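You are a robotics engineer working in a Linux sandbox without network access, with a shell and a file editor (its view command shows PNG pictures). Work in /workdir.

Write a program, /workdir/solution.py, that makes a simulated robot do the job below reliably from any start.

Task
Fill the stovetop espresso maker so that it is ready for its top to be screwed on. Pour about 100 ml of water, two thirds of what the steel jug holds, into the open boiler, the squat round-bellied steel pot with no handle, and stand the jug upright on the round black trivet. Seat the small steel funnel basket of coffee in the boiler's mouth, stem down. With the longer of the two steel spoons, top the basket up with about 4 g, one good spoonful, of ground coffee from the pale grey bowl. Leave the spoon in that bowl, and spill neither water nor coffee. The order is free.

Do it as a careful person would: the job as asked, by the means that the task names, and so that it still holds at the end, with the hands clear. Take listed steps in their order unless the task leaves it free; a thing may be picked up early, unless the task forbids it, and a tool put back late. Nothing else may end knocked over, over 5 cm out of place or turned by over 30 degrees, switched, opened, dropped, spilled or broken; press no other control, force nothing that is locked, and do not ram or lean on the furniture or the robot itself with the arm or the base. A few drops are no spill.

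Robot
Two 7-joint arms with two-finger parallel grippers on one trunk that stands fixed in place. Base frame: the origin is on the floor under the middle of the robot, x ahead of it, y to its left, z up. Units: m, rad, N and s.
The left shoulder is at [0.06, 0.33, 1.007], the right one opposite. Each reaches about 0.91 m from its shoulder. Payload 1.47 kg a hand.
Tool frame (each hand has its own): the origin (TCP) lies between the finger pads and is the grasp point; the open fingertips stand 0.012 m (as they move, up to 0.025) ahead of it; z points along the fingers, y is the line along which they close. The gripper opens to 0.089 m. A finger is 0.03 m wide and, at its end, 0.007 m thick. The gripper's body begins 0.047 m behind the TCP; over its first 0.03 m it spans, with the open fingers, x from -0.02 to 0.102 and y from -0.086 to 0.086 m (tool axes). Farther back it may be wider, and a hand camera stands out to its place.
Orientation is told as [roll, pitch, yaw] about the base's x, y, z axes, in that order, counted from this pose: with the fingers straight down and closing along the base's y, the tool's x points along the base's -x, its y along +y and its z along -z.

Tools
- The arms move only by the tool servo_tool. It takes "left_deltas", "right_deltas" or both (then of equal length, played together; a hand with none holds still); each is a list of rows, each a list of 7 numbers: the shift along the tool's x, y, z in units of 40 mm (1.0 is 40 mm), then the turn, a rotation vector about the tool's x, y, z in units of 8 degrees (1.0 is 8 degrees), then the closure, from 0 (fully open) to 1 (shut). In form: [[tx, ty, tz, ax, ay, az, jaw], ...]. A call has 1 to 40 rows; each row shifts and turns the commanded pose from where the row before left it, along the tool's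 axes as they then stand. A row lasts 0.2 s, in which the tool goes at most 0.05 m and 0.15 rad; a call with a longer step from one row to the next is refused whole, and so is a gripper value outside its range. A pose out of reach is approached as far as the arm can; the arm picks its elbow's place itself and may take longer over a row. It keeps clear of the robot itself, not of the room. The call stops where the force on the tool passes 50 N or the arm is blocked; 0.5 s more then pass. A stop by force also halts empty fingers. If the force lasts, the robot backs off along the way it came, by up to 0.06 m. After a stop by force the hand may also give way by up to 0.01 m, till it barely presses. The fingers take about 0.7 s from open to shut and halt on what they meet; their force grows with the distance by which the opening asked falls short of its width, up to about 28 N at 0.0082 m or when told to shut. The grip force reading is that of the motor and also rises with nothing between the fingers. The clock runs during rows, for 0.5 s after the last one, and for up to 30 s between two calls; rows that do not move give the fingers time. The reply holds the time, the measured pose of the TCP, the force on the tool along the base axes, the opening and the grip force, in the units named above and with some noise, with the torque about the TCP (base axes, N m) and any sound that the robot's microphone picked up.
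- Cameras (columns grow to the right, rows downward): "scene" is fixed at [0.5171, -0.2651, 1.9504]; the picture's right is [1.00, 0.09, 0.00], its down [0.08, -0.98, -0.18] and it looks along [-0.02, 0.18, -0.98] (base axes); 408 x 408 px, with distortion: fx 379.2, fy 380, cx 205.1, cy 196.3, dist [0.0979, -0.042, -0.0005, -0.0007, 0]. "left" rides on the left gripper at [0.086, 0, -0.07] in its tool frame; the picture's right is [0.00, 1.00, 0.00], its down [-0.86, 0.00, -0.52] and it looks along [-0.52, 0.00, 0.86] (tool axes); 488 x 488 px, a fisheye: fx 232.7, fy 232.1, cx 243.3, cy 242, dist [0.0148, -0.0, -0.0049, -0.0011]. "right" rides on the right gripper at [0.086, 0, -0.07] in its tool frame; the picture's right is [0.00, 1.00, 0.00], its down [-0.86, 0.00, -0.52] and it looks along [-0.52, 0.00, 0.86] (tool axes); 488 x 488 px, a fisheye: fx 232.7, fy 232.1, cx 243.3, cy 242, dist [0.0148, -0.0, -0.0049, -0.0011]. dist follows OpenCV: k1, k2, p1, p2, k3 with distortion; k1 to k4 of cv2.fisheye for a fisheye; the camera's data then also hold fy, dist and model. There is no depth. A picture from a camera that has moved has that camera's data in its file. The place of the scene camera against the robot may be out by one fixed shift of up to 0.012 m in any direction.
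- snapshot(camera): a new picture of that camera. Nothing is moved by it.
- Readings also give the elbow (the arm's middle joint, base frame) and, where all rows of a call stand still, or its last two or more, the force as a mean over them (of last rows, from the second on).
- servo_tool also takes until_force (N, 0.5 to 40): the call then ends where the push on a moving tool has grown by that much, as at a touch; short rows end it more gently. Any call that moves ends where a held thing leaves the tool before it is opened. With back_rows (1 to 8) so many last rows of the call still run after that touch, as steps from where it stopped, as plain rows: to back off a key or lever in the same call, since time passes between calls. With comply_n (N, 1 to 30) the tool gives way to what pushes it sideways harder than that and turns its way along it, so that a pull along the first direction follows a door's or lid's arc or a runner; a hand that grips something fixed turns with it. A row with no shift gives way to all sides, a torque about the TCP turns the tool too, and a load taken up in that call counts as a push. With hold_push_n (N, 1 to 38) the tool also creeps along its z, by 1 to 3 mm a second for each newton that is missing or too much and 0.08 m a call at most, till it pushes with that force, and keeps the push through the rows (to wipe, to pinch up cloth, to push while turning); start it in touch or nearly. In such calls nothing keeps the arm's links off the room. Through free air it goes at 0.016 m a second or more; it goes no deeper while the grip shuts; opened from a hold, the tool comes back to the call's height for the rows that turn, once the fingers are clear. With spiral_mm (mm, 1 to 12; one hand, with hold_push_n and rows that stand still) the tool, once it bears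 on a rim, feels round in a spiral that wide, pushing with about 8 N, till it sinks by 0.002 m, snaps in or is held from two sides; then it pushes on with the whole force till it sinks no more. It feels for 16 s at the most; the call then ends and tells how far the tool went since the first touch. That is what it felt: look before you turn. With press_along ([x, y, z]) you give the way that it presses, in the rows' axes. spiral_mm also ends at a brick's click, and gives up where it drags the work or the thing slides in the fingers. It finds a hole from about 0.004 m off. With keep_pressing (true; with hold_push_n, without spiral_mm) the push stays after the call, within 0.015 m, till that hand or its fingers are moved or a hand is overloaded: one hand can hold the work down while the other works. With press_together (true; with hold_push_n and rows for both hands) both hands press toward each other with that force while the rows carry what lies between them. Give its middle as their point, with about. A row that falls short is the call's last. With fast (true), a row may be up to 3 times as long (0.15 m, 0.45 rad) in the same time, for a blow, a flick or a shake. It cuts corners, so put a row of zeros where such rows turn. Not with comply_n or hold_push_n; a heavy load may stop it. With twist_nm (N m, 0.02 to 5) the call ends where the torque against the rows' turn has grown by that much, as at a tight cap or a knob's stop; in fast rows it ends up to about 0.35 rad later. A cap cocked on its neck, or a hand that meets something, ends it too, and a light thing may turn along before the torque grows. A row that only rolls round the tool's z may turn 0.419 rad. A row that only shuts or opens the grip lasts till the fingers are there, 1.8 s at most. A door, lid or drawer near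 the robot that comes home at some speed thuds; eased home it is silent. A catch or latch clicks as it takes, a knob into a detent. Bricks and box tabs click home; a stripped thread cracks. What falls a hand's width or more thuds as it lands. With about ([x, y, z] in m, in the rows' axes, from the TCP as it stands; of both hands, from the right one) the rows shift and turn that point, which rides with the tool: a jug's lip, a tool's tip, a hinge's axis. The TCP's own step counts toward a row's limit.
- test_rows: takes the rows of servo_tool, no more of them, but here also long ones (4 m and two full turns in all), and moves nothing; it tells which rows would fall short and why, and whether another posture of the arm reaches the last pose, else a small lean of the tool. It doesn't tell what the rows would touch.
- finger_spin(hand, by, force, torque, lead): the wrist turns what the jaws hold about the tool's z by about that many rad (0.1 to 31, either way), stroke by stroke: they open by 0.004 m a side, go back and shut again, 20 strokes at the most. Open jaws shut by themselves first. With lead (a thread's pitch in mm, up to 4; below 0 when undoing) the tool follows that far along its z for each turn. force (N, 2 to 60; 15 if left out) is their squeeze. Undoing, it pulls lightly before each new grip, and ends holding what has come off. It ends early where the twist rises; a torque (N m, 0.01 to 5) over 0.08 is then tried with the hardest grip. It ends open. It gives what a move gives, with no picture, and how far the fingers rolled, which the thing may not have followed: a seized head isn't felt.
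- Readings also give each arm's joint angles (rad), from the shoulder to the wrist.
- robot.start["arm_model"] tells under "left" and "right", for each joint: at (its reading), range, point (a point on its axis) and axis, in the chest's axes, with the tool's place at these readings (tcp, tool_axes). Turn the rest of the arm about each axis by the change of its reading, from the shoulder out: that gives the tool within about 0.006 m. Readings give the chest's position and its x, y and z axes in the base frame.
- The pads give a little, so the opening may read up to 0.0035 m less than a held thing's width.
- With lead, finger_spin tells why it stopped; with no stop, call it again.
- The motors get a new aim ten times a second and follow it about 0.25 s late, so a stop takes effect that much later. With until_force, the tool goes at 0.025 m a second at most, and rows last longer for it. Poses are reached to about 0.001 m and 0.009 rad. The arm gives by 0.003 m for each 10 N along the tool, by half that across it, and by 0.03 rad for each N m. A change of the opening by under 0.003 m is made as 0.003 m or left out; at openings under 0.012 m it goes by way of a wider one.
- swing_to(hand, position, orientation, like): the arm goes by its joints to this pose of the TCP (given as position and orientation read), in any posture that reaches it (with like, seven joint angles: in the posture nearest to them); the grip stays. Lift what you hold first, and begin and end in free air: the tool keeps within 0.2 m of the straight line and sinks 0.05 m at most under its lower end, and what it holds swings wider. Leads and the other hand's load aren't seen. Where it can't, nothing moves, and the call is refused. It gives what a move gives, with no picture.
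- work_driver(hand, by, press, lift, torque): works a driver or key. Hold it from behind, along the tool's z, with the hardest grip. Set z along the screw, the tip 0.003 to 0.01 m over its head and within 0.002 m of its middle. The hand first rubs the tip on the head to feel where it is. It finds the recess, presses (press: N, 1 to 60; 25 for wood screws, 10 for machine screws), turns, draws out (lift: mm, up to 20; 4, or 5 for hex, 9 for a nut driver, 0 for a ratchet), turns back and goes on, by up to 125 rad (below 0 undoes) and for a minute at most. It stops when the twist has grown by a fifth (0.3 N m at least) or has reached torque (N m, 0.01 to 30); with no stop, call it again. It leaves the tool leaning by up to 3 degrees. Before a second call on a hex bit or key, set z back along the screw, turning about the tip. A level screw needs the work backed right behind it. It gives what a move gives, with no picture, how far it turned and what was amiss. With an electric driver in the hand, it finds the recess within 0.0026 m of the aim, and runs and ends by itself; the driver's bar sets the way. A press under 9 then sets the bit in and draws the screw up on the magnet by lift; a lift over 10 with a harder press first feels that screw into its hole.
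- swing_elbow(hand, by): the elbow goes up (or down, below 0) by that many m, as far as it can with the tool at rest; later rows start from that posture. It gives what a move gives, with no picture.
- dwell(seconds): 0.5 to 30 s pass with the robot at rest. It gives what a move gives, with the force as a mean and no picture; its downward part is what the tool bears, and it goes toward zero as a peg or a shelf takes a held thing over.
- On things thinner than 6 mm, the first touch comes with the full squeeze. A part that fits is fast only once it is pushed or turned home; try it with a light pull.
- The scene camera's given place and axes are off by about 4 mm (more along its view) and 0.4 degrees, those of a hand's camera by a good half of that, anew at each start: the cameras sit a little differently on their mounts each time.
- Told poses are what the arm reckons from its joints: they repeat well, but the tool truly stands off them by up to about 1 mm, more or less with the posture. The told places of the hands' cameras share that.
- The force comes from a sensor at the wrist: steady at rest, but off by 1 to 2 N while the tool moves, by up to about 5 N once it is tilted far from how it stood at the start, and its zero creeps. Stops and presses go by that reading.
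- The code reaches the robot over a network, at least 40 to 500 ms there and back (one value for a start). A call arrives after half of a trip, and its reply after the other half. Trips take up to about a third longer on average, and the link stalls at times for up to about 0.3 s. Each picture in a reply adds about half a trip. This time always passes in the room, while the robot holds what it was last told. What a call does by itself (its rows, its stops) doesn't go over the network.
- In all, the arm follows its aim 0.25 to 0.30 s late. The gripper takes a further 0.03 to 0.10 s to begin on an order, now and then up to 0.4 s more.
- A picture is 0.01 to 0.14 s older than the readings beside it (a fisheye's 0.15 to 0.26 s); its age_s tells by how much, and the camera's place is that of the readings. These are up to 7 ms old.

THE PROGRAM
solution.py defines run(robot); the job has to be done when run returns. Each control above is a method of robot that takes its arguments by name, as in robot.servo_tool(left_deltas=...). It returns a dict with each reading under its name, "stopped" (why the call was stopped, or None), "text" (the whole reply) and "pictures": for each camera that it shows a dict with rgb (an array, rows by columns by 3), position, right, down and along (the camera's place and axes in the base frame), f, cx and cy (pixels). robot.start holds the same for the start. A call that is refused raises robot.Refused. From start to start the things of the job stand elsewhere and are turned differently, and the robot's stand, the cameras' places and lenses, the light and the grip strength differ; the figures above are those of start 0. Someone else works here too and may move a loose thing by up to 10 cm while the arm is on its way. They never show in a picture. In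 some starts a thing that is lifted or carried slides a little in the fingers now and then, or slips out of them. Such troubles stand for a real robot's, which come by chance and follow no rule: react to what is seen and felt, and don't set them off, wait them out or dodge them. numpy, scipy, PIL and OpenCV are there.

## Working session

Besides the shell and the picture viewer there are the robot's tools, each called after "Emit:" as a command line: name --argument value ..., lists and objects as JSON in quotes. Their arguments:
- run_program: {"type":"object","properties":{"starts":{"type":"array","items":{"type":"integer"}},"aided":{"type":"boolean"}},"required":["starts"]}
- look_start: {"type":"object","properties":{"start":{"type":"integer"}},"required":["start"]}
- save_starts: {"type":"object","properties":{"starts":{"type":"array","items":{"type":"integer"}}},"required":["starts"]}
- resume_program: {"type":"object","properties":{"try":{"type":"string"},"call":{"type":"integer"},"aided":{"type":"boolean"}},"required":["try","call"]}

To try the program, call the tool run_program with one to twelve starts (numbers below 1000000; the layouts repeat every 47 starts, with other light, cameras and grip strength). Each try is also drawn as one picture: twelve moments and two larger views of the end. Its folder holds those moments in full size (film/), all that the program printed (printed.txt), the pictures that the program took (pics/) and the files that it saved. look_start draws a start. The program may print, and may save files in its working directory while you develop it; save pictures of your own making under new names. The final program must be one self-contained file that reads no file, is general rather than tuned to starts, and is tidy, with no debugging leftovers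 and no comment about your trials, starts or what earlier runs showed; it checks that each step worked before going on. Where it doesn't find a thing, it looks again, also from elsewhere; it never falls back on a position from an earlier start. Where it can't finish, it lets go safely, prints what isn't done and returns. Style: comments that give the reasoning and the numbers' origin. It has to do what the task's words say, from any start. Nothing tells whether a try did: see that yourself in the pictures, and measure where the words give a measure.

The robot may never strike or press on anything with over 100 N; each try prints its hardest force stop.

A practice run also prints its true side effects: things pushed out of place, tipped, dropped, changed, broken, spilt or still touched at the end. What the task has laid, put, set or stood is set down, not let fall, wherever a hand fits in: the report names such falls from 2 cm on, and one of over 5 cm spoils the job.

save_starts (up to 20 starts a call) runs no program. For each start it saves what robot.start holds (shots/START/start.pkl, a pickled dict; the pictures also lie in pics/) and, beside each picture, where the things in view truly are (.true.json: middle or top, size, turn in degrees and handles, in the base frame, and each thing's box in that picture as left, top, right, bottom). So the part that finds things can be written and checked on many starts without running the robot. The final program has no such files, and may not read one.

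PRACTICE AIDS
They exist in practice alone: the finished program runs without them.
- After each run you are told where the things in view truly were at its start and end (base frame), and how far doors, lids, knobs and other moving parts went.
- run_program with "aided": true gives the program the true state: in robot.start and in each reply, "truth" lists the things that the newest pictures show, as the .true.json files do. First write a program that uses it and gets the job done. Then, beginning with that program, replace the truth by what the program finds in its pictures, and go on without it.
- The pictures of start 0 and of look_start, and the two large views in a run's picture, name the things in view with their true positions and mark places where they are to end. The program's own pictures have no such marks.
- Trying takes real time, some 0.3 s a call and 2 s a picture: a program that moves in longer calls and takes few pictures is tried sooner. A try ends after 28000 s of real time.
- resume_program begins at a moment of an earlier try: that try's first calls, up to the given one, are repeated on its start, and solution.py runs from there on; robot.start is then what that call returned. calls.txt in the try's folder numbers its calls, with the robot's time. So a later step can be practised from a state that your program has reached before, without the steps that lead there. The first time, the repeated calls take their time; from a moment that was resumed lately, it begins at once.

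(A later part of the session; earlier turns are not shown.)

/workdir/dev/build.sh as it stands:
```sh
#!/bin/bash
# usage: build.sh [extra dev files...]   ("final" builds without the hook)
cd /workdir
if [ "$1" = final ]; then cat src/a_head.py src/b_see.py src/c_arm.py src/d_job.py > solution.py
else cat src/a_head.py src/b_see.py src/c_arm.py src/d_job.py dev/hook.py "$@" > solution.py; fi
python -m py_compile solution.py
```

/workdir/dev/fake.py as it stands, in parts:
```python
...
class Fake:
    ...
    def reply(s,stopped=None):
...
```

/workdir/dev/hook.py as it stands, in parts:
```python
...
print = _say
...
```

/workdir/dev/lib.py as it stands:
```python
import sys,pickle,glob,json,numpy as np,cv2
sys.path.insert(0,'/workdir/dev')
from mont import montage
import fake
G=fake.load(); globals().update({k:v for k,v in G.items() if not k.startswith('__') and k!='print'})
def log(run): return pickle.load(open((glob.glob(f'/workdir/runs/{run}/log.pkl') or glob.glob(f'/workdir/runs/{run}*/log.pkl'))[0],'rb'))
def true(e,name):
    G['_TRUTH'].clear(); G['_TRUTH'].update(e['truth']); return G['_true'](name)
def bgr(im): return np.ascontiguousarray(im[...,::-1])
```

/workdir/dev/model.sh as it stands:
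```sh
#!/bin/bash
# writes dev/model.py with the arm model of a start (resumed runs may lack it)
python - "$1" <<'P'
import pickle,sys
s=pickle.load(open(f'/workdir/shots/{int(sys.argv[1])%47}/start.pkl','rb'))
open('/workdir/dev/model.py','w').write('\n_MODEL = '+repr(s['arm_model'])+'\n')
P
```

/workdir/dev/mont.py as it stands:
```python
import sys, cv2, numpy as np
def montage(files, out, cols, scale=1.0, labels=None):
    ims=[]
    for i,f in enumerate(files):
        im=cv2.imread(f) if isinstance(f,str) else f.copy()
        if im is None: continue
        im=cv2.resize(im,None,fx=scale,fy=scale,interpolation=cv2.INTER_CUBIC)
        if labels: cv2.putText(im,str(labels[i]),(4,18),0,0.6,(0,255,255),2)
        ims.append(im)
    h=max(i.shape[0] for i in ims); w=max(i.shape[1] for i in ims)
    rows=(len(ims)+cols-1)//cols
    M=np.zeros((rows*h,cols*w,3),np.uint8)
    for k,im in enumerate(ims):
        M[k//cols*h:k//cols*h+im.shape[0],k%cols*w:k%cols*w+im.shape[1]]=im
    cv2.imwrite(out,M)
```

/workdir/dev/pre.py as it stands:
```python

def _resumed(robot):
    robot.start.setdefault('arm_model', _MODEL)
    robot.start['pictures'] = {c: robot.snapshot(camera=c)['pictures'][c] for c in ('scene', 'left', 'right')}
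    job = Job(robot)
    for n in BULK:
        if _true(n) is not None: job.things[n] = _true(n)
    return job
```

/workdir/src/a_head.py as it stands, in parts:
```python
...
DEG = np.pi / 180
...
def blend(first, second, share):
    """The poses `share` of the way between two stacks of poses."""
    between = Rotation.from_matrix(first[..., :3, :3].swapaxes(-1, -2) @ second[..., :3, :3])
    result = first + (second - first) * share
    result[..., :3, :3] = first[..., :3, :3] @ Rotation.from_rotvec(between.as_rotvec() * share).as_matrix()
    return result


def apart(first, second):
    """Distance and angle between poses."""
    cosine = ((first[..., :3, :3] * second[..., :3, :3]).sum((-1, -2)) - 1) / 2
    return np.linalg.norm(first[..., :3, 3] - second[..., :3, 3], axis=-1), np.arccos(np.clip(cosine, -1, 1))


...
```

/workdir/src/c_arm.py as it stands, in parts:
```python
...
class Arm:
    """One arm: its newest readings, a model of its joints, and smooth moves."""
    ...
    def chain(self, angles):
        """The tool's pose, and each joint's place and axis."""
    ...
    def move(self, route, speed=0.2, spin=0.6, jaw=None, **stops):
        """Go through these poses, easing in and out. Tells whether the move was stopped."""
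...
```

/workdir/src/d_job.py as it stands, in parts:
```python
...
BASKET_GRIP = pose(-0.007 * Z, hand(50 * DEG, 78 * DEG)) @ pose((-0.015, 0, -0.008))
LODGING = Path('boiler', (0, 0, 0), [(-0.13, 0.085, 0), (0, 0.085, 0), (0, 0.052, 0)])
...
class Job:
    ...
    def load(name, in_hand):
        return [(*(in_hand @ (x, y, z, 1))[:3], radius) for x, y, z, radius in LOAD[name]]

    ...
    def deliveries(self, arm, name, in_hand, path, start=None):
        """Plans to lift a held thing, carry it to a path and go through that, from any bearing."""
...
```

Emit:
run_program --starts '[14,15,16,18,19,20,23,26,27,28,29,30]' --aided true

```text
start 14: the program ran to its end; ended at 397 s after 224 calls; force stops 0; side effects: none; picture: runs/056_start14/film.png
truly, at the start (base frame, m): steel milk jug middle [0.375, 0.072, 0.965], turned -26.0 degrees; espresso maker boiler middle [0.461, 0.305, 0.944], turned 10.0 degrees; trivet top [0.608, -0.321, 0.928], turned 78.0 degrees; coffee funnel basket middle [0.541, 0.186, 0.941], turned -1.0 degrees; moka pot top [0.461, 0.305, 0.914], turned 10.0 degrees; spoon middle [0.77, -0.013, 0.921], turned 4.0 degrees; cereal bowl middle [0.681, 0.282, 0.942], turned -138.0 degrees
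truly, at the end (base frame, m): steel milk jug middle [0.589, -0.318, 0.983], turned -180.0 degrees; espresso maker boiler middle [0.461, 0.305, 0.944], turned 9.0 degrees; trivet top [0.608, -0.321, 0.928], turned 78.0 degrees; coffee funnel basket middle [0.462, 0.305, 0.948], turned 12.0 degrees; moka pot top [0.461, 0.305, 0.914], turned 9.0 degrees; spoon middle [0.659, 0.32, 0.968], turned -58.0 degrees; cereal bowl middle [0.681, 0.282, 0.942], turned -138.0 degrees
truly, parts that move: espresso maker lid turns from 0 (shut) to 108 (open) degrees: -0 at the start, -0 to -0 on the way, -0 at the end; oven temperature dial turns from 0 (shut) to 260 (open) degrees: 0 at the start, 0 to 0 on the way, 0 at the end; oven mode dial turns from 0 (shut) to 270 (open) degrees: 0 at the start, 0 to 0 on the way, 0 at the end; cloth cupboard drawer slides from 0 (shut) to 475 (open) mm: 0 at the start, 0 to 0 on the way, 0 at the end; swing-top jar clasp turns from 0 (shut) to 75 (open) degrees: 33 at the start, 33 to 33 on the way, 33 at the end; rear right ring knob turns from 0 (shut) to 285 (open) degrees: 0 at the start, 0 to 0 on the way, 0 at the end; front right ring knob turns from 0 (shut) to 285 (open) degrees: 0 at the start, 0 to 0 on the way, 0 at the end; timer start key slides from 0 (shut) to 2 (open) mm: -0 at the start, -0 to -0 on the way, -0 at the end

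start 15: the program ran to its end; ended at 372 s after 215 calls; force stops 0; side effects: none; picture: runs/056_start15/film.png
truly, at the start (base frame, m): steel milk jug middle [0.526, -0.101, 0.965], turned -106.0 degrees; espresso maker boiler middle [0.359, 0.064, 0.944], turned -112.0 degrees; trivet top [0.611, -0.307, 0.928], turned 5.0 degrees; coffee funnel basket middle [0.522, 0.226, 0.941], turned 143.0 degrees; moka pot top [0.359, 0.064, 0.914], turned -112.0 degrees; spoon middle [0.735, -0.047, 0.921], turned -95.0 degrees; cereal bowl middle [0.696, 0.228, 0.942], turned -10.0 degrees; trivet middle [0.611, -0.307, 0.919], turned 5.0 degrees
truly, at the end (base frame, m): steel milk jug middle [0.59, -0.303, 0.983], turned -179.0 degrees; espresso maker boiler middle [0.359, 0.064, 0.944], turned -112.0 degrees; trivet top [0.611, -0.307, 0.928], turned 5.0 degrees; coffee funnel basket middle [0.359, 0.064, 0.948], turned 114.0 degrees; moka pot top [0.359, 0.064, 0.914], turned -112.0 degrees; spoon middle [0.684, 0.272, 0.968], turned -76.0 degrees; cereal bowl middle [0.696, 0.228, 0.942], turned -10.0 degrees
truly, parts that move: espresso maker lid turns from 0 (shut) to 108 (open) degrees: -0 at the start, -0 to -0 on the way, -0 at the end; swing-top jar clasp turns from 0 (shut) to 75 (open) degrees: 33 at the start, 33 to 33 on the way, 33 at the end; rear right ring knob turns from 0 (shut) to 285 (open) degrees: 0 at the start, 0 to 0 on the way, 0 at the end; front right ring knob turns from 0 (shut) to 285 (open) degrees: 0 at the start, 0 to 0 on the way, 0 at the end; swing-top jar lid turns from 0 (shut) to 192 (open) degrees: 192 at the start, 192 to 192 on the way, 192 at the end; timer dial turns from 0 (shut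) to 300 (open) degrees: 0 at the start, 0 to 0 on the way, 0 at the end

start 16: the program ran to its end; ended at 485 s after 275 calls; force stops 0; side effects: none; picture: runs/056_start16/film.png
truly, at the start (base frame, m): steel milk jug middle [0.345, -0.155, 0.965], turned -12.0 degrees; espresso maker boiler middle [0.336, 0.097, 0.944], turned -179.0 degrees; trivet top [0.562, -0.252, 0.928], turned -122.0 degrees; coffee funnel basket middle [0.395, 0.309, 0.941], turned -65.0 degrees; moka pot top [0.336, 0.097, 0.914], turned -179.0 degrees; spoon middle [0.609, 0.014, 0.921], turned -8.0 degrees; cereal bowl middle [0.646, 0.235, 0.942], turned 112.0 degrees
truly, at the end (base frame, m): steel milk jug middle [0.544, -0.255, 0.983], turned -166.0 degrees; espresso maker boiler middle [0.336, 0.096, 0.944], turned -179.0 degrees; trivet top [0.562, -0.252, 0.928], turned -122.0 degrees; coffee funnel basket middle [0.337, 0.096, 0.948], turned -124.0 degrees; moka pot top [0.336, 0.096, 0.914], turned -179.0 degrees; spoon middle [0.636, 0.28, 0.968], turned -71.0 degrees; cereal bowl middle [0.646, 0.235, 0.942], turned 112.0 degrees; sponge middle [0.61, -0.48, 0.926]
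truly, parts that move: espresso maker lid turns from 0 (shut) to 108 (open) degrees: -0 at the start, -0 to -0 on the way, -0 at the end; cloth cupboard drawer slides from 0 (shut) to 475 (open) mm: 0 at the start, 0 to 0 on the way, 0 at the end; oven door turns from 0 (shut) to 88 (open) degrees: -0 at the start, -0 to -0 on the way, -0 at the end; oven temperature dial turns from 0 (shut) to 260 (open) degrees: 0 at the start, 0 to 0 on the way, 0 at the end; oven mode dial turns from 0 (shut) to 270 (open) degrees: 0 at the start, 0 to 0 on the way, 0 at the end; swing-top jar lid turns from 0 (shut) to 192 (open) degrees: 192 at the start, 192 to 192 on the way, 192 at the end; swing-top jar clasp turns from 0 (shut) to 75 (open) degrees: 33 at the start, 33 to 33 on the way, 33 at the end

start 18: the program ran to its end; ended at 363 s after 223 calls; force stops 0; side effects: coffee spoon is still touched; picture: runs/056_start18/film.png
truly, at the start (base frame, m): steel milk jug middle [0.522, -0.164, 0.965], turned -90.0 degrees; espresso maker boiler middle [0.55, 0.06, 0.944], turned -67.0 degrees; trivet top [0.697, -0.382, 0.928], turned -90.0 degrees; coffee funnel basket middle [0.45, 0.42, 0.941], turned -163.0 degrees; moka pot top [0.55, 0.06, 0.914], turned -67.0 degrees; spoon middle [0.837, -0.07, 0.921], turned 143.0 degrees; cereal bowl middle [0.741, 0.239, 0.942], turned -64.0 degrees; oven temperature dial middle [0.375, 0.03, 0.802], turned to 0.0 degrees (shut 0.0, open 260.0)
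truly, at the end (base frame, m): steel milk jug middle [0.685, -0.391, 0.983], turned -150.0 degrees; espresso maker boiler middle [0.55, 0.06, 0.944], turned -67.0 degrees; trivet top [0.697, -0.382, 0.928], turned -90.0 degrees; coffee funnel basket middle [0.55, 0.061, 0.948], turned 151.0 degrees; moka pot top [0.55, 0.06, 0.914], turned -67.0 degrees; spoon middle [0.759, -0.117, 1.108], turned 145.0 degrees; cereal bowl middle [0.741, 0.239, 0.942], turned -64.0 degrees; espresso maker lid middle [0.96, 0.122, 1.029], turned to -0.0 degrees (shut 0.0, open 108.0); trivet middle [0.697, -0.382, 0.919], turned -90.0 degrees; espresso maker top middle [0.96, 0.121, 0.972], turned -90.0 degrees; front right ring knob middle [1.167, -0.112, 1.128], turned to 0.0 degrees (shut 0.0, open 285.0); rear right ring knob middle [1.167, -0.037, 1.128], turned to 0.0 degrees (shut 0.0, open 285.0); measuring jug middle [1.11, -0.3, 0.968], turned -120.0 degrees
truly, parts that move: oven temperature dial turns from 0 (shut) to 260 (open) degrees: 0 at the start, 0 to 0 on the way, 0 at the end; oven mode dial turns from 0 (shut) to 270 (open) degrees: 0 at the start, 0 to 0 on the way, 0 at the end; espresso maker lid turns from 0 (shut) to 108 (open) degrees: -0 at the start, -0 to -0 on the way, -0 at the end; front right ring knob turns from 0 (shut) to 285 (open) degrees: 0 at the start, 0 to 0 on the way, 0 at the end; rear right ring knob turns from 0 (shut) to 285 (open) degrees: 0 at the start, 0 to 0 on the way, 0 at the end; swing-top jar clasp turns from 0 (shut) to 75 (open) degrees: 33 at the start, 33 to 33 on the way, 33 at the end

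start 19: the program ran to its end; ended at 730 s after 360 calls; force stops 0; side effects: none; picture: runs/056_start19/film.png
truly, at the start (base frame, m): steel milk jug middle [0.432, -0.143, 0.965], turned -173.0 degrees; espresso maker boiler middle [0.529, 0.012, 0.944], turned -2.0 degrees; trivet top [0.635, -0.377, 0.928], turned 9.0 degrees; coffee funnel basket middle [0.468, 0.191, 0.941], turned 58.0 degrees; moka pot top [0.529, 0.012, 0.914], turned -2.0 degrees; spoon middle [0.739, -0.149, 0.921], turned -152.0 degrees; cereal bowl middle [0.721, 0.224, 0.942], turned -149.0 degrees
truly, at the end (base frame, m): steel milk jug middle [0.616, -0.369, 0.983], turned 165.0 degrees; espresso maker boiler middle [0.529, 0.012, 0.944], turned -2.0 degrees; coffee funnel basket middle [0.529, 0.013, 0.948], turned 39.0 degrees; spoon middle [0.689, 0.19, 0.968], turned 43.0 degrees; cereal bowl middle [0.721, 0.224, 0.942], turned -149.0 degrees
truly, parts that move: oven mode dial turns from 0 (shut) to 270 (open) degrees: 0 at the start, 0 to 0 on the way, 0 at the end; espresso maker lid turns from 0 (shut) to 108 (open) degrees: -0 at the start, -0 to -0 on the way, -0 at the end; cloth cupboard drawer slides from 0 (shut) to 475 (open) mm: 0 at the start, 0 to 0 on the way, 0 at the end; swing-top jar lid turns from 0 (shut) to 192 (open) degrees: 192 at the start, 192 to 192 on the way, 192 at the end; swing-top jar clasp turns from 0 (shut) to 75 (open) degrees: 33 at the start, 33 to 33 on the way, 33 at the end

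start 20: the program ran to its end; ended at 429 s after 239 calls; force stops 0; side effects: none; picture: runs/056_start20/film.png
truly, at the start (base frame, m): steel milk jug middle [0.403, -0.264, 0.965], turned 34.0 degrees; espresso maker boiler middle [0.419, 0.213, 0.944], turned 67.0 degrees; trivet top [0.623, -0.33, 0.928], turned -179.0 degrees; coffee funnel basket middle [0.376, -0.015, 0.941], turned -77.0 degrees; moka pot top [0.419, 0.213, 0.914], turned 67.0 degrees; spoon middle [0.716, -0.101, 0.921], turned 44.0 degrees; cereal bowl middle [0.734, 0.149, 0.942], turned -59.0 degrees
truly, at the end (base frame, m): steel milk jug middle [0.604, -0.326, 0.983], turned -180.0 degrees; espresso maker boiler middle [0.419, 0.213, 0.944], turned 67.0 degrees; trivet top [0.623, -0.33, 0.928], turned -179.0 degrees; coffee funnel basket middle [0.419, 0.214, 0.948], turned -78.0 degrees; moka pot top [0.419, 0.213, 0.914], turned 67.0 degrees; spoon middle [0.723, 0.194, 0.968], turned -73.0 degrees; cereal bowl middle [0.734, 0.149, 0.942], turned -59.0 degrees
truly, parts that move: espresso maker lid turns from 0 (shut) to 108 (open) degrees: -0 at the start, -0 to -0 on the way, -0 at the end; swing-top jar clasp turns from 0 (shut) to 75 (open) degrees: 33 at the start, 33 to 33 on the way, 33 at the end; swing-top jar lid turns from 0 (shut) to 192 (open) degrees: 192 at the start, 192 to 192 on the way, 192 at the end

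start 23: the program ran to its end; ended at 397 s after 220 calls; force stops 0; side effects: none; picture: runs/056_start23/film.png
truly, at the start (base frame, m): steel milk jug middle [0.482, -0.074, 0.965], turned -111.0 degrees; espresso maker boiler middle [0.348, 0.179, 0.944], turned 23.0 degrees; trivet top [0.612, -0.336, 0.928], turned 141.0 degrees; coffee funnel basket middle [0.38, 0.315, 0.941], turned 19.0 degrees; moka pot top [0.348, 0.179, 0.914], turned 23.0 degrees; spoon middle [0.644, 0.02, 0.921], turned 85.0 degrees; cereal bowl middle [0.653, 0.253, 0.942], turned 53.0 degrees
truly, at the end (base frame, m): steel milk jug middle [0.592, -0.337, 0.983], turned -180.0 degrees; espresso maker boiler middle [0.348, 0.179, 0.944], turned 23.0 degrees; trivet top [0.612, -0.336, 0.928], turned 141.0 degrees; coffee funnel basket middle [0.349, 0.179, 0.948], turned 4.0 degrees; moka pot top [0.348, 0.179, 0.914], turned 23.0 degrees; spoon middle [0.642, 0.296, 0.967], turned -74.0 degrees; cereal bowl middle [0.653, 0.253, 0.942], turned 53.0 degrees
truly, parts that move: espresso maker lid turns from 0 (shut) to 108 (open) degrees: -0 at the start, -0 to -0 on the way, -0 at the end; swing-top jar lid turns from 0 (shut) to 192 (open) degrees: 192 at the start, 192 to 192 on the way, 192 at the end

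start 26: the program ran to its end; ended at 419 s after 215 calls; force stops 0; side effects: none; picture: runs/056_start26/film.png
truly, at the start (base frame, m): steel milk jug middle [0.488, -0.315, 0.965], turned 122.0 degrees; espresso maker boiler middle [0.372, 0.063, 0.944], turned 16.0 degrees; trivet top [0.674, -0.362, 0.928], turned -97.0 degrees; coffee funnel basket middle [0.444, 0.204, 0.941], turned -23.0 degrees; moka pot top [0.372, 0.063, 0.914], turned 16.0 degrees; spoon middle [0.636, -0.115, 0.921], turned -74.0 degrees; cereal bowl middle [0.706, 0.109, 0.942], turned 126.0 degrees
truly, at the end (base frame, m): steel milk jug middle [0.656, -0.366, 0.983], turned -165.0 degrees; espresso maker boiler middle [0.372, 0.063, 0.944], turned 15.0 degrees; trivet top [0.674, -0.362, 0.928], turned -97.0 degrees; coffee funnel basket middle [0.373, 0.064, 0.948], turned -32.0 degrees; moka pot top [0.372, 0.063, 0.914], turned 15.0 degrees; spoon middle [0.696, 0.155, 0.968], turned -74.0 degrees; cereal bowl middle [0.706, 0.109, 0.942], turned 126.0 degrees
truly, parts that move: espresso maker lid turns from 0 (shut) to 108 (open) degrees: -0 at the start, -0 to -0 on the way, -0 at the end; cloth cupboard drawer slides from 0 (shut) to 475 (open) mm: 0 at the start, 0 to 0 on the way, 0 at the end; swing-top jar clasp turns from 0 (shut) to 75 (open) degrees: 33 at the start, 33 to 33 on the way, 33 at the end; swing-top jar lid turns from 0 (shut) to 192 (open) degrees: 192 at the start, 192 to 192 on the way, 192 at the end

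start 27: the program ran to its end; ended at 412 s after 219 calls; force stops 0; side effects: none; picture: runs/056_start27/film.png
truly, at the start (base frame, m): steel milk jug middle [0.403, 0.045, 0.965], turned 173.0 degrees; espresso maker boiler middle [0.548, 0.118, 0.945], turned -90.0 degrees; trivet top [0.603, -0.336, 0.928], turned 52.0 degrees; coffee funnel basket middle [0.493, 0.395, 0.941], turned 131.0 degrees; moka pot top [0.549, 0.118, 0.915], turned -90.0 degrees; spoon middle [0.801, -0.09, 0.921], turned 125.0 degrees; cereal bowl middle [0.688, 0.273, 0.942], turned -128.0 degrees
truly, at the end (base frame, m): steel milk jug middle [0.582, -0.335, 0.983], turned -180.0 degrees; espresso maker boiler middle [0.548, 0.117, 0.945], turned -90.0 degrees; trivet top [0.603, -0.336, 0.928], turned 52.0 degrees; coffee funnel basket middle [0.548, 0.118, 0.949], turned 99.0 degrees; moka pot top [0.549, 0.117, 0.915], turned -90.0 degrees; spoon middle [0.647, 0.251, 0.968], turned 31.0 degrees; cereal bowl middle [0.688, 0.273, 0.942], turned -128.0 degrees; oven mode dial middle [0.325, 0.37, 0.802], turned to 0.0 degrees (shut 0.0, open 270.0); trivet middle [0.603, -0.336, 0.919], turned 52.0 degrees
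truly, parts that move: espresso maker lid turns from 0 (shut) to 108 (open) degrees: -0 at the start, -0 to -0 on the way, -0 at the end; swing-top jar clasp turns from 0 (shut) to 75 (open) degrees: 33 at the start, 33 to 33 on the way, 33 at the end; rear right ring knob turns from 0 (shut) to 285 (open) degrees: 0 at the start, 0 to 0 on the way, 0 at the end; front right ring knob turns from 0 (shut) to 285 (open) degrees: 0 at the start, 0 to 0 on the way, 0 at the end; swing-top jar lid turns from 0 (shut) to 192 (open) degrees: 192 at the start, 192 to 192 on the way, 192 at the end; oven mode dial turns from 0 (shut) to 270 (open) degrees: 0 at the start, 0 to 0 on the way, 0 at the end

start 28: the program ran to its end; ended at 416 s after 250 calls; force stops 0; side effects: none; picture: runs/056_start28/film.png
truly, at the start (base frame, m): steel milk jug middle [0.491, -0.351, 0.965], turned 70.0 degrees; espresso maker boiler middle [0.381, 0.001, 0.944], turned -156.0 degrees; trivet top [0.698, -0.38, 0.928], turned -5.0 degrees; coffee funnel basket middle [0.509, 0.361, 0.941], turned -95.0 degrees; moka pot top [0.381, 0.001, 0.914], turned -156.0 degrees; spoon middle [0.786, -0.135, 0.921], turned 21.0 degrees; cereal bowl middle [0.667, 0.223, 0.942], turned 125.0 degrees
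truly, at the end (base frame, m): steel milk jug middle [0.681, -0.384, 0.983], turned -165.0 degrees; espresso maker boiler middle [0.382, 0.0, 0.944], turned -155.0 degrees; trivet top [0.698, -0.38, 0.928], turned -5.0 degrees; coffee funnel basket middle [0.382, 0.0, 0.948], turned -133.0 degrees; moka pot top [0.382, 0.0, 0.914], turned -155.0 degrees; spoon middle [0.636, 0.253, 0.968], turned -47.0 degrees; cereal bowl middle [0.667, 0.223, 0.942], turned 125.0 degrees
truly, parts that move: espresso maker lid turns from 0 (shut) to 108 (open) degrees: -0 at the start, -0 to -0 on the way, -0 at the end; cloth cupboard drawer slides from 0 (shut) to 475 (open) mm: 0 at the start, 0 to 0 on the way, 0 at the end; oven temperature dial turns from 0 (shut) to 260 (open) degrees: 0 at the start, 0 to 0 on the way, 0 at the end; oven mode dial turns from 0 (shut) to 270 (open) degrees: 0 at the start, 0 to 0 on the way, 0 at the end

start 29: the program ran to its end; ended at 355 s after 199 calls; force stops 0; side effects: none; picture: runs/056_start29/film.png
truly, at the start (base frame, m): steel milk jug middle [0.386, -0.112, 0.965], turned 99.0 degrees; espresso maker boiler middle [0.431, 0.098, 0.944], turned -73.0 degrees; trivet top [0.626, -0.346, 0.928], turned 52.0 degrees; coffee funnel basket middle [0.496, 0.372, 0.941], turned 44.0 degrees; moka pot top [0.431, 0.098, 0.914], turned -73.0 degrees; spoon middle [0.845, -0.079, 0.921], turned 133.0 degrees; cereal bowl middle [0.758, 0.167, 0.942], turned 120.0 degrees
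truly, at the end (base frame, m): steel milk jug middle [0.61, -0.353, 0.983], turned -167.0 degrees; espresso maker boiler middle [0.431, 0.098, 0.944], turned -73.0 degrees; trivet top [0.626, -0.346, 0.928], turned 52.0 degrees; coffee funnel basket middle [0.496, 0.373, 0.941], turned 44.0 degrees; moka pot top [0.431, 0.098, 0.914], turned -73.0 degrees; spoon middle [0.845, -0.079, 0.921], turned 133.0 degrees; cereal bowl middle [0.758, 0.167, 0.942], turned 120.0 degrees
truly, parts that move: oven mode dial turns from 0 (shut) to 270 (open) degrees: 0 at the start, 0 to 0 on the way, 0 at the end; espresso maker lid turns from 0 (shut) to 108 (open) degrees: -0 at the start, -0 to -0 on the way, -0 at the end; cloth cupboard drawer slides from 0 (shut) to 475 (open) mm: 0 at the start, 0 to 0 on the way, 0 at the end

start 30: the program ran to its end; ended at 396 s after 231 calls; force stops 0; side effects: none; picture: runs/056_start30/film.png
truly, at the start (base frame, m): steel milk jug middle [0.358, -0.184, 0.965], turned 127.0 degrees; espresso maker boiler middle [0.437, 0.13, 0.944], turned 89.0 degrees; trivet top [0.615, -0.292, 0.928], turned -53.0 degrees; coffee funnel basket middle [0.346, 0.423, 0.941], turned 124.0 degrees; moka pot top [0.437, 0.13, 0.914], turned 89.0 degrees; spoon middle [0.786, 0.023, 0.921], turned -66.0 degrees; cereal bowl middle [0.693, 0.298, 0.942], turned -141.0 degrees
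truly, at the end (base frame, m): steel milk jug middle [0.599, -0.29, 0.983], turned 179.0 degrees; espresso maker boiler middle [0.437, 0.128, 0.944], turned 88.0 degrees; trivet top [0.615, -0.292, 0.928], turned -53.0 degrees; coffee funnel basket middle [0.437, 0.129, 0.948], turned 111.0 degrees; moka pot top [0.437, 0.128, 0.914], turned 88.0 degrees; spoon middle [0.671, 0.339, 0.969], turned -58.0 degrees; cereal bowl middle [0.693, 0.298, 0.942], turned -141.0 degrees
truly, parts that move: espresso maker lid turns from 0 (shut) to 108 (open) degrees: -0 at the start, -0 to -0 on the way, -0 at the end; cloth cupboard drawer slides from 0 (shut) to 475 (open) mm: 0 at the start, 0 to 0 on the way, 0 at the end; oven mode dial turns from 0 (shut) to 270 (open) degrees: 0 at the start, 0 to 0 on the way, 0 at the end; swing-top jar clasp turns from 0 (shut) to 75 (open) degrees: 33 at the start, 33 to 33 on the way, 33 at the end; timer start key slides from 0 (shut) to 2 (open) mm: -0 at the start, -0 to -0 on the way, -0 at the end; swing-top jar lid turns from 0 (shut) to 192 (open) degrees: 192 at the start, 192 to 192 on the way, 192 at the end
```

```bash
cd /workdir; cat > dev/brief.sh <<'E'
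#!/bin/bash
# one line a run
for d in $(ls -d /workdir/runs/$1_* | sort -V); do echo -n "$(basename $d | cut -d_ -f2): "; grep -E '^kept|^basket|^heap|^left|ready|Not done' $d/out.txt | sed -E 's/kept ([0-9-]+) weighed ([0-9-]+) poured ([0-9-]+)/k\1w\2p\3/; s/basket ([0-9.]+) ([0-9.]+).*/b\2(\1)/; s/heap /h/; s/left /L/; s/The espresso.*/OK/' | tr '\n' ' '; echo; grep -E 'Setback|stopped|Error' $d/out.txt | cut -c1-130 | uniq -c | head -8; done
E
chmod +x dev/brief.sh; dev/brief.sh 056
```

```text
start14: k74w80p76 k35w106p115 b26.9(0.68) b0.6(0.69) h0.0 h0.88 h0.0 L0.38 OK 
      1 Setback: the right hand fell short.
start15: k80w78p70 k50w105p100 b26.4(0.65) b0.4(0.67) h0.0 h0.82 h0.0 L0.4 OK 
start16: k80w79p70 k49w102p101 b24.1(0.65) b1.0(0.7) h0.0 h0.62 h0.0 L0.45 OK 
      3 Setback: the right hand fell short.
start18: k82w72p68 k53w93p97 b22.3(0.67) b0.7(0.71) h0.0 h0.0 Not done: top up the coffee; leave the spoon in the bowl. 
      1 Setback: the right arm would not swing: it found no way there; nothing moved.
      2 Setback: there is no way to scoop.
      7 Setback: there is no way to put the spoon back.
start19: k78w71p72 k48w100p102 b25.0(0.62) b0.1(0.71) h0.0 h0.71 h0.0 L0.38 OK 
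      3 Setback: the spoon is not in the fingers (opening 0.000).
start20: k79w63p71 k48w97p102 b21.6(0.66) b0.4(0.68) h0.0 h0.54 h0.0 L0.39 OK 
start23: k78w83p72 k49w83p98 b28.8(0.69) b1.0(0.7) h0.0 h0.69 h0.0 L0.37 OK 
start26: k80w76p70 k48w98p102 b28.4(0.67) b0.2(0.7) h0.0 h0.43 h0.0 L0.34 OK 
start27: k80w51p66 k46w91p104 b22.5(0.63) b0.7(0.68) h0.0 h0.56 h0.0 L0.4 OK 
start28: k79w74p71 k50w91p100 b26.0(0.64) b0.9(0.7) h0.0 h0.39 h0.0 L0.43 OK 
      1 Setback: the left hand fell short.
start29: k79w64p71 k52w91p98 Not done: seat the basket; top up the coffee; leave the spoon in the bowl. 
      1 Setback: the right hand fell short.
      2 Setback: the left arm would not swing: it found no way there; nothing moved.
      1 Setback: the right arm would not swing: it found no way there; nothing moved.
      1 Setback: the right hand fell short.
start30: k76w81p74 k49w103p101 b23.1(0.64) b0.2(0.7) h0.0 h0.37 h0.0 L0.45 OK 
      1 Setback: the right arm would not swing: it found no way there; nothing moved.
```

```bash
cd /workdir; cat > tmp/q.py <<'E'
import sys,pickle,glob,numpy as np
np.set_printoptions(precision=2,suppress=True,linewidth=200)
run,a,b=sys.argv[1],int(sys.argv[2]),int(sys.argv[3])
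L=pickle.load(open(f'/workdir/runs/{run}/log.pkl','rb'))
for e in L[1:]:
    if a<=e['n']<=b:
        r=e['reply']; print(e['n'],e['tag'][-22:],*[f"{h[0]} {np.array(r[h+'_position'])} {np.array(r[h+'_joint angles'])}" for h in('left','right')])
E
for s in 29 18; do echo "== $s"; grep -vE 'find|\] survey|\] recover' runs/056_start$s/out.txt | grep -B5 -A3 Setback | cut -c1-150 | head -34; done
```

```text
== 29
[123 t=219] stand_jug (58s real)
   plan take the basket: cost 0.89 q [ 1.2  0.6  0.1  1.3 -1.6  0.9  1.8] -> [ 1.2  0.9  0.   1.2 -1.8  0.8  2.1]
   plan take the basket: cost 0.89 q [ 1.2  0.6  0.1  1.3 -1.6  0.9  1.8] -> [ 1.2  0.9  0.   1.2 -1.8  0.8  2.1]
  inspect 138 lodge_basket/deliver/inspect basket (0.68) change 2.0mm 0.7d gap 0.0595 err [-0.5 -0.9 -3.4] tilt 0.6/1
   plan bring the basket: cost 0.08 q [ 1.2  0.9  0.   1.2 -1.8  0.9  2.1] -> [ 1.3  0.3  0.   2.  -1.5  1.4  2.3]
Setback: the right hand fell short.
Setback: the left arm would not swing: it found no way there; nothing moved.
Setback: the left arm would not swing: it found no way there; nothing moved.
   plan put the basket back: cost 0.91 q [ 1.3  0.6  0.1  1.5 -1.5  1.3  2. ] -> [ 1.2  0.9  0.   1.2 -1.7  0.8  2. ]
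press 2.13 -0.0
Setback: the right arm would not swing: it found no way there; nothing moved.
   plan take the basket: cost 1.09 q [ 1.2  0.6  0.1  1.3 -1.6  0.9  1.8] -> [ 1.2  0.9  0.   1.2 -1.8  0.8  2.1]
   plan take the basket: cost 1.16 q [ 1.1  0.4 -0.   1.5 -1.8  0.5  1.9] -> [ 1.1  0.8 -0.   1.3 -2.1  0.5  2.3]
  inspect 185 lodge_basket/deliver/inspect basket (0.68) change 1.1mm 0.5d gap 0.0595 err [-0.6 -1.4 -2.2] tilt 0.5/0
   plan bring the basket: cost 0.15 q [ 1.1  0.8 -0.   1.3 -2.1  0.6  2.3] -> [ 1.2  0.1 -0.   2.3 -1.7  1.1  2.3]
Setback: the right hand fell short.
   plan put the basket back: cost 0.09 q [ 1.2  0.4  0.   1.7 -1.8  0.9  2.1] -> [ 1.1  0.8 -0.   1.3 -2.   0.5  2.2]
press 1.97 -0.0001
Not done: seat the basket; top up the coffee; leave the spoon in the bowl.
== 18
[172 t=285] seat_basket (160s real)
   plan move the spoon: cost 2.53 q [ 0.   0.   0.   1.8  0.9  1.5 -1.5] -> [ 0.   0.2  0.   2.1  1.   1.2 -1.9]
   plan take the spoon: cost 1.83 q [ 0.6  0.5 -0.2  1.3 -0.7  0.9  1.5] -> [ 0.6  1.  -0.2  0.9 -0.7  0.8  1.6]
[187 t=310] lift_spoon (26s real)
   plan lay the spoon down: cost 1.86 q [ 0.   0.   0.   1.8  0.9  1.5 -1.5] -> [ 0.   0.2  0.   2.1  1.   1.2 -1.9]
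Setback: the right arm would not swing: it found no way there; nothing moved.
heap 0.0
  inspect 198 scoop/deliver/inspect spoon (0.71) change 0.0mm 0.0d gap 0.0076 err [-0.7 -0.8  0.7] tilt 0.0/0
Setback: there is no way to scoop.
heap 0.0
  inspect 208 scoop/deliver/inspect spoon (0.71) change 0.0mm 0.0d gap 0.0076 err [ 0.1 -1.   0.1] tilt 0.0/1
Setback: there is no way to scoop.
Setback: there is no way to put the spoon back.
Setback: there is no way to put the spoon back.
Setback: there is no way to put the spoon back.
Setback: there is no way to put the spoon back.
Setback: there is no way to put the spoon back.
Setback: there is no way to put the spoon back.
Setback: there is no way to put the spoon back.
Not done: top up the coffee; leave the spoon in the bowl.
```

```bash
cd /workdir; for s in 14 16 28 30 19; do echo "== $s"; grep -vE 'survey/tour|\] survey|\] recover' runs/056_start$s/out.txt | grep -B4 Setback | cut -c1-150 | head -20; done
```

```text
== 14
  find 39 pour/lift_jug/approach jug err 3.1,-2.8 -1.0d moved 1.8 [0.61, 0.53, 0.47]
[43 t=81] lift_jug (90s real)
  inspect 44 pour/deliver/inspect jug (0.56) change 2.4mm 1.0d gap 0.0828 err [1.3 1.5 1.4] tilt 1.0/1
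   plan pour: cost 0.15 q [ 1.4  0.3  0.1  2.1 -1.4  1.5  2.4] -> [ 1.4  1.   0.   0.9 -1.5  1.8  0.4]
Setback: the right hand fell short.
== 16
[123 t=208] stand_jug (54s real)
   plan take the basket: cost 0.92 q [ 1.6  0.3 -0.2  1.7 -1.5  1.   1.9] -> [ 1.5  0.6 -0.2  1.7 -1.7  0.9  2.3]
   plan take the basket: cost 0.92 q [ 1.6  0.3 -0.2  1.7 -1.5  1.   1.9] -> [ 1.5  0.6 -0.2  1.7 -1.7  0.9  2.3]
  find 126 lodge_basket/lift_basket/approach basket err 1.0,0.1 moved 0.5 [0.79, 0.71]
Setback: the right hand fell short.
   plan take the basket: cost 0.98 q [ 0.8  0.6 -0.2  1.2  1.5  1.5 -1.8] -> [ 0.8  0.8 -0.1  1.3  1.6  1.4 -2.1]
   plan take the basket: cost 0.98 q [ 1.1  0.3  0.4  1.7 -1.7  1.1  1.9] -> [ 1.1  0.6  0.3  1.7 -1.9  1.1  2.3]
  find 144 lodge_basket/lift_basket/approach basket err 1.8,0.3 moved 1.2 [0.79, 0.71]
  find 146 lodge_basket/lift_basket/approach basket err 1.0,-0.2 moved 1.0 [0.79, 0.71]
Setback: the right hand fell short.
   plan take the basket: cost 1.11 q [ 1.7  0.5 -0.3  1.4 -1.3  1.3  1.8] -> [ 1.6  0.8 -0.3  1.4 -1.4  1.1  2.2]
   plan take the basket: cost 1.17 q [ 2.   0.6 -0.8  1.4 -1.   1.1  1.8] -> [ 1.9  0.9 -0.8  1.5 -1.   0.9  2.1]
  find 165 lodge_basket/lift_basket/approach basket err 0.4,-0.2 moved 0.5 [0.79, 0.71]
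  find 167 lodge_basket/lift_basket/approach basket err 1.3,-0.2 moved 0.8 [0.8, 0.72]
Setback: the right hand fell short.
== 28
  find 128 lodge_basket/lift_basket/approach basket err -0.1,-1.3 moved 1.0 [0.73, 0.65, 0.23]
  find 130 lodge_basket/lift_basket/approach basket err 0.0,-1.2 moved 0.2 [0.7, 0.62]
  inspect 138 lodge_basket/deliver/inspect basket (0.68) change 1.7mm 0.4d gap 0.0597 err [ 0.6  0.5 -2.5] tilt 0.4/0
   plan bring the basket: cost 0.13 q [ 0.4  0.3  0.1  2.2 -1.2  1.6  2.5] -> [ 0.9  0.5  0.5  1.7 -1.1  2.1  2.4]
Setback: the left hand fell short.
== 30
  find 123 _run_module_as_main/stand_jug jug err -0.5,-0.9 2.0d moved 1.5 [0.53, 0.45, 0.33]
[123 t=207] stand_jug (51s real)
   plan take the basket: cost 0.89 q [ 1.3  0.5  0.1  1.5 -1.7  0.8  1.9] -> [ 1.3  0.8  0.1  1.3 -1.9  0.8  2.2]
   plan take the basket: cost 0.89 q [ 1.3  0.5  0.1  1.5 -1.7  0.8  1.9] -> [ 1.3  0.8  0.1  1.3 -1.9  0.8  2.2]
Setback: the right arm would not swing: it found no way there; nothing moved.
== 19
   plan take the spoon: cost 0.66 q [ 1.1  0.3 -0.1  1.4 -0.7  1.1  1.3] -> [ 1.1  0.4 -0.2  1.7 -0.9  0.8  1.7]
  find 180 take_spoon/lift_spoon/approach spoon err -2.0,-1.1 -0.0d moved 1.4 [0.48, 0.4, 0.28]
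  find 182 take_spoon/lift_spoon/approach spoon err -3.0,-1.4 -0.7d moved 1.0 [0.5, 0.42, 0.31]
  find 184 take_spoon/lift_spoon/approach spoon err -3.7,-1.7 0.2d moved 0.7 [0.54, 0.46, 0.26]
Setback: the spoon is not in the fingers (opening 0.000).
   plan take the spoon: cost 0.90 q [ 0.7  0.3  0.4  1.4 -0.9  1.2  1.4] -> [ 0.7  0.5  0.3  1.7 -1.1  0.9  1.8]
  find 236 take_spoon/lift_spoon/approach spoon err -1.2,1.7 1.2d moved 86.0 [0.41, 0.3, 0.28]
  find 238 take_spoon/lift_spoon/approach spoon NONE [0.31, 0.31, 0.27]
  find 240 take_spoon/lift_spoon/approach spoon NONE [0.34, 0.28, 0.26]
Setback: the spoon is not in the fingers (opening 0.000).
   plan take the spoon: cost 0.82 q [ 0.7  0.3  0.4  1.4 -0.9  1.2  1.4] -> [ 0.7  0.5  0.3  1.7 -1.1  0.9  1.8]
  find 292 take_spoon/lift_spoon/approach spoon NONE [0.3, 0.29, 0.26]
  find 294 take_spoon/lift_spoon/approach spoon NONE [0.29, 0.28, 0.27]
  find 296 take_spoon/lift_spoon/approach spoon NONE [0.33, 0.28, 0.27]
Setback: the spoon is not in the fingers (opening 0.000).
```

```bash
cd /workdir; cat > tmp/x.py <<'E'
import sys; sys.path.insert(0,'/workdir/dev')
from lib import *
np.set_printoptions(precision=2,suppress=True,linewidth=200)
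for run,n0,h in (('056_start29',138,'right'),('056_start29',185,'right'),('056_start14',44,'right'),('056_start28',138,'left'),('054_start9',146,'left'),('056_start16',145,'right'),('056_start16',166,'right'),('056_start18',187,'right')):
    L=log(run)
    class R: start=L[0]['start']
    A={s:Arm(R,s) for s in('left','right')}; o='left' if h=='right' else 'right'
    prev=[e for e in L[1:] if e['n']<=n0+1][-1]; e=[e for e in L[1:] if e['n']>n0+1][0]
    if run in('054_start9','056_start16'): e=prev
    q=np.array(e['reply'][h+'_joint angles']); qo=np.array(prev['reply'][o+'_joint angles'])
    T,P,_=A[h].chain(q[None]); To,Po,_=A[o].chain(qo[None])
    print(run,e['n'],h,q,'tcp',T[0,:3,3],'z',T[0,:3,2],'\n   elbow',P[0,3],'wrist',P[0,4],P[0,5],P[0,6],'\n   other',qo,'elbow',Po[0,3],'wrist',Po[0,5],'tcp',To[0,:3,3])
print(A['left'].points.round(3),A['left'].rest)
E
python -W ignore tmp/x.py
```

```text
056_start29 142 right [ 1.3   0.58  0.07  1.48 -1.54  1.27  2.02] tcp [0.41 0.28 1.04] z [ 0.98  0.04 -0.21] 
   elbow [ 0.11 -0.13  1.22] wrist [0.18 0.2  1.13] [0.18 0.2  1.13] [0.26 0.27 1.08] 
   other [-0.54 -0.51 -0.01  1.77 -0.01  1.88 -0.03] elbow [-0.02  0.28  1.29] wrist [0.24 0.44 1.47] tcp [0.3  0.48 1.22]Traceback (most recent call last):
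  File "/workdir/tmp/x.py", line 8, in <module>
    prev=[e for e in L[1:] if e['n']<=n0+1][-1]; e=[e for e in L[1:] if e['n']>n0+1][0]
                                                   ~~~~~~~~~~~~~~~~~~~~~~~~~~~~~~~~~^^^
IndexError: list index out of range
```

View /workdir/runs/056_start29/film.png

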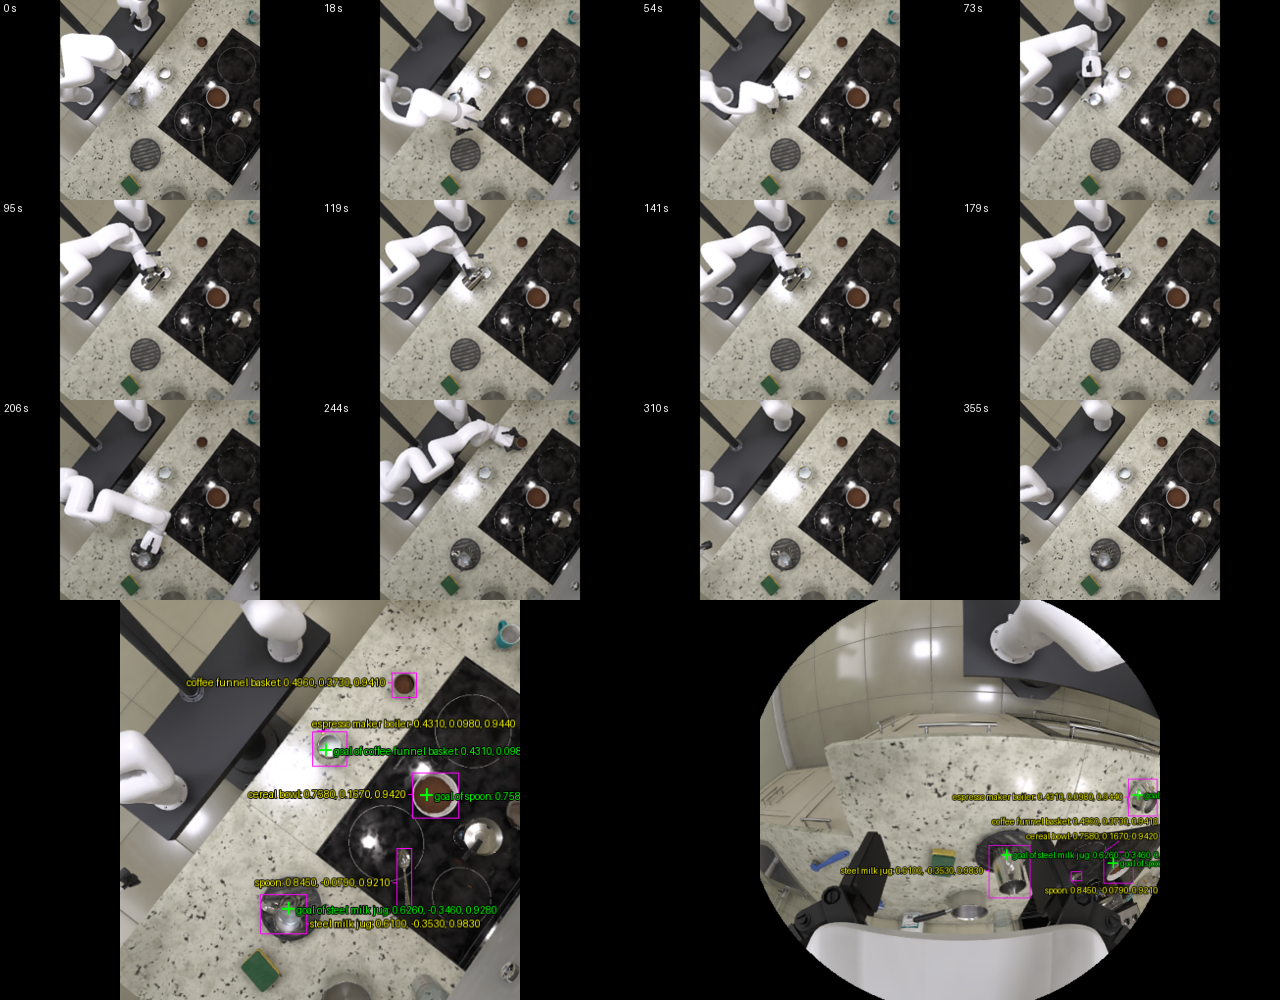

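```bash
cd /workdir; cat > tmp/x.py <<'E'
import sys; sys.path.insert(0,'/workdir/dev')
from lib import *
np.set_printoptions(precision=2,suppress=True,linewidth=200)
def seg(p,a,b):
    t=np.clip((p-a)@(b-a)/((b-a)@(b-a)),0,1); return np.linalg.norm(p-a-t*(b-a))
def report(run,e,prev,h):
    L=log(run)
    class R: start=L[0]['start']
    A={s:Arm(R,s) for s in('left','right')}; o='left' if h=='right' else 'right'
    q=np.array(e['reply'][h+'_joint angles']); qo=np.array(prev['reply'][o+'_joint angles'])
    T,P,_=A[h].chain(q[None]); To,Po,_=A[o].chain(qo[None]); P=P[0];Po=Po[0]
    pts=[P[3],(P[3]+P[4])/2,P[4],P[6],T[0,:3,3]-0.19*T[0,:3,2]]
    print(run[-7:],e['n'],h[0],q,'tcp',T[0,:3,3],'wrist',P[4],'to base',np.array([seg(p,Po[1],Po[1]-0.27*Z) for p in pts]).min().round(3),'upper',np.array([seg(p,Po[1],Po[3]) for p in pts]),'elbow',P[3])
for run,n0,h in (('056_start29',138,'right'),('056_start14',44,'right'),('056_start28',138,'left'),('054_start9',146,'left'),('056_start16',145,'right'),('056_start16',166,'right'),('056_start18',187,'right')):
    L=log(run)
    prev=[e for e in L[1:] if e['n']<=n0+1][-1]; e=[e for e in L[1:] if e['n']>n0+1][0]
    if run in('054_start9','056_start16'): e=prev
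    report(run,e,prev,h)
# closest approaches that worked
out=[]
for d in glob.glob('/workdir/runs/05[246]_*'):
    run=d.split('/')[-1]; L=log(run)
    class R: start=L[0]['start']
    A={s:Arm(R,s) for s in('left','right')}
    for e in L[1:]:
        Ps={h:A[h].chain(np.array(e['reply'][h+'_joint angles'])[None])[1][0] for h in A}
        for h,o in(('left','right'),('right','left')):
            P,Po=Ps[h],Ps[o]; out.append((round(min(seg(p,Po[1],Po[3]) for p in(P[3],P[4],P[6])),3),run,e['n'],h,e['tag'][-20:]))
seen=set()
for o in sorted(out):
    if o[1] not in seen and o[0]<0.27: seen.add(o[1]); print(o)
print(A['left'].points.round(3))
E
python -W ignore tmp/x.py
```

```text
start29 142 r [ 1.3   0.58  0.07  1.48 -1.54  1.27  2.02] tcp [0.41 0.28 1.04] wrist [0.18 0.2  1.13] to base 0.19 upper [0.44 0.3  0.19 0.22 0.19] elbow [ 0.11 -0.13  1.22]
start14 48 r [ 1.37  0.25  0.06  1.98 -1.54  1.64  2.21] tcp [0.38 0.11 1.08] wrist [0.13 0.11 1.13] to base 0.235 upper [0.5  0.36 0.23 0.26 0.23] elbow [ 0.08 -0.21  1.28]
start28 141 l [ 0.95  0.32  0.62  1.86 -0.91  2.2   2.54] tcp [0.27 0.03 1.04] wrist [ 0.1  -0.13  1.16] to base 0.244 upper [0.5  0.34 0.19 0.27 0.23] elbow [0.11 0.2  1.27]
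_start9 147 l [ 1.06  0.27  0.36  1.91 -1.18  1.85  2.29] tcp [ 0.36 -0.03  1.05] wrist [ 0.14 -0.11  1.15] to base 0.26 upper [0.51 0.37 0.23 0.29 0.25] elbow [0.1  0.21 1.28]
start16 146 r [ 1.09  0.38  0.39  1.81 -1.77  1.14  2.12] tcp [0.33 0.29 1.05] wrist [0.13 0.14 1.14] to base 0.166 upper [0.56 0.39 0.23 0.18 0.16] elbow [ 0.11 -0.18  1.26]
start16 167 r [ 2.02  0.7  -0.77  1.5  -1.06  1.03  1.94] tcp [0.33 0.3  1.05] wrist [0.1  0.21 1.13] to base 0.122 upper [0.49 0.33 0.17 0.15 0.12] elbow [-0.   -0.12  1.21]
start18 190 r [ 0.62  0.48 -0.22  1.25 -0.72  0.93  1.48] tcp [ 0.75 -0.12  1.13] wrist [ 0.53 -0.09  1.27] to base 0.631 upper [0.57 0.59 0.66 0.73 0.71] elbow [ 0.22 -0.23  1.24]
(np.float64(0.146), '056_start16', 167, 'right', 'lift_basket/approach')
(np.float64(0.158), '056_start14', 77, 'right', 'our/tilt_jug/inspect')
(np.float64(0.162), '056_start29', 148, 'right', 'recover/survey/tour')
(np.float64(0.165), '056_start30', 144, 'right', 'lift_basket/approach')
(np.float64(0.191), '056_start28', 141, 'left', '_main/recover/survey')
(np.float64(0.2), '054_start25', 145, 'left', 'sket/deliver/inspect')
(np.float64(0.203), '056_start27', 111, 'right', 'lift_basket/approach')
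(np.float64(0.216), '056_start26', 90, 'right', 'our/tilt_jug/inspect')
(np.float64(0.218), '054_start9', 145, 'left', 'sket/deliver/inspect')
(np.float64(0.221), '054_start10', 87, 'right', 'our/tilt_jug/inspect')
(np.float64(0.235), '054_start8', 145, 'right', 'sket/deliver/inspect')
(np.float64(0.25), '052_start13', 68, 'right', 'our/tilt_jug/inspect')
(np.float64(0.25), '056_start19', 349, 'left', 'top_up/tip_in/heaped')
(np.float64(0.255), '054_start24', 145, 'right', 'sket/deliver/inspect')
[[0.06 0.33 1.01]
 [0.06 0.33 1.01]
 [0.01 0.49 1.25]
 [0.04 0.46 1.27]
 [0.25 0.3  1.51]
 [0.25 0.3  1.51]
 [0.3  0.25 1.41]]
```

```bash
cd /workdir; sed -n 137,143p runs/056_start29/calls.txt; cat > dev/r16.py <<'E'
def _rows(route, jaw, step=0.045, ang=0.14):
    rows=[]
    for a,b in zip(route[:-1],route[1:]):
        d,t=apart(a,b); n=int(max(d/step,t/ang))+1; before=a
        for i in range(n):
            after=blend(a,b,(i+1)/n); s=np.linalg.solve(before,after); before=after
            rows.append([*s[:3,3]/0.04,*Rotation.from_matrix(s[:3,:3]).as_rotvec()/(8*DEG),jaw])
    return rows
def _run(robot):
    job=_resumed(robot); arm=job.right; arm.jaw=1.0
    job.holder,job.held,job.origin=arm,'basket',job.things.pop('basket'); job.in_hand=np.linalg.inv(BASKET_GRIP)
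    plans=job.deliveries(arm,'basket',job.in_hand,LODGING)
    for p in plans[:8]:
        route=[arm.now,*p.route]
        for step in (10,0.04):
            rows=_rows(route,1.0,step,0.6 if step>1 else 0.14); t=_tm.time()
            r=robot.r.test_rows(right_deltas=rows[:40])
            print(round(p.cost,2),round(p.note/DEG),p.angles[-1].round(2),len(rows),round(_tm.time()-t,1),[k for k in r if k not in('stopped','text','truth','pictures')],r['text'][:500])
    p=plans[0]
    arm.move(p.route[:1],speed=0.08,spin=0.3); print(arm.reply['text'][:300]); print(apart(arm.now,p.route[0]))
    arm.move(p.route[1:5],speed=0.12,spin=0.45); print(arm.reply['text'][:1500]); print(apart(arm.now,p.route[4]))
E
dev/model.sh 29; dev/build.sh dev/model.py dev/pre.py dev/r16.py
```

```text
137 243.6 s servo_tool
138 243.8 s snapshot
139 246.4 s servo_tool
140 248.6 s servo_tool
141 251.3 s swing_to
142 251.4 s snapshot
143 251.7 s snapshot
```

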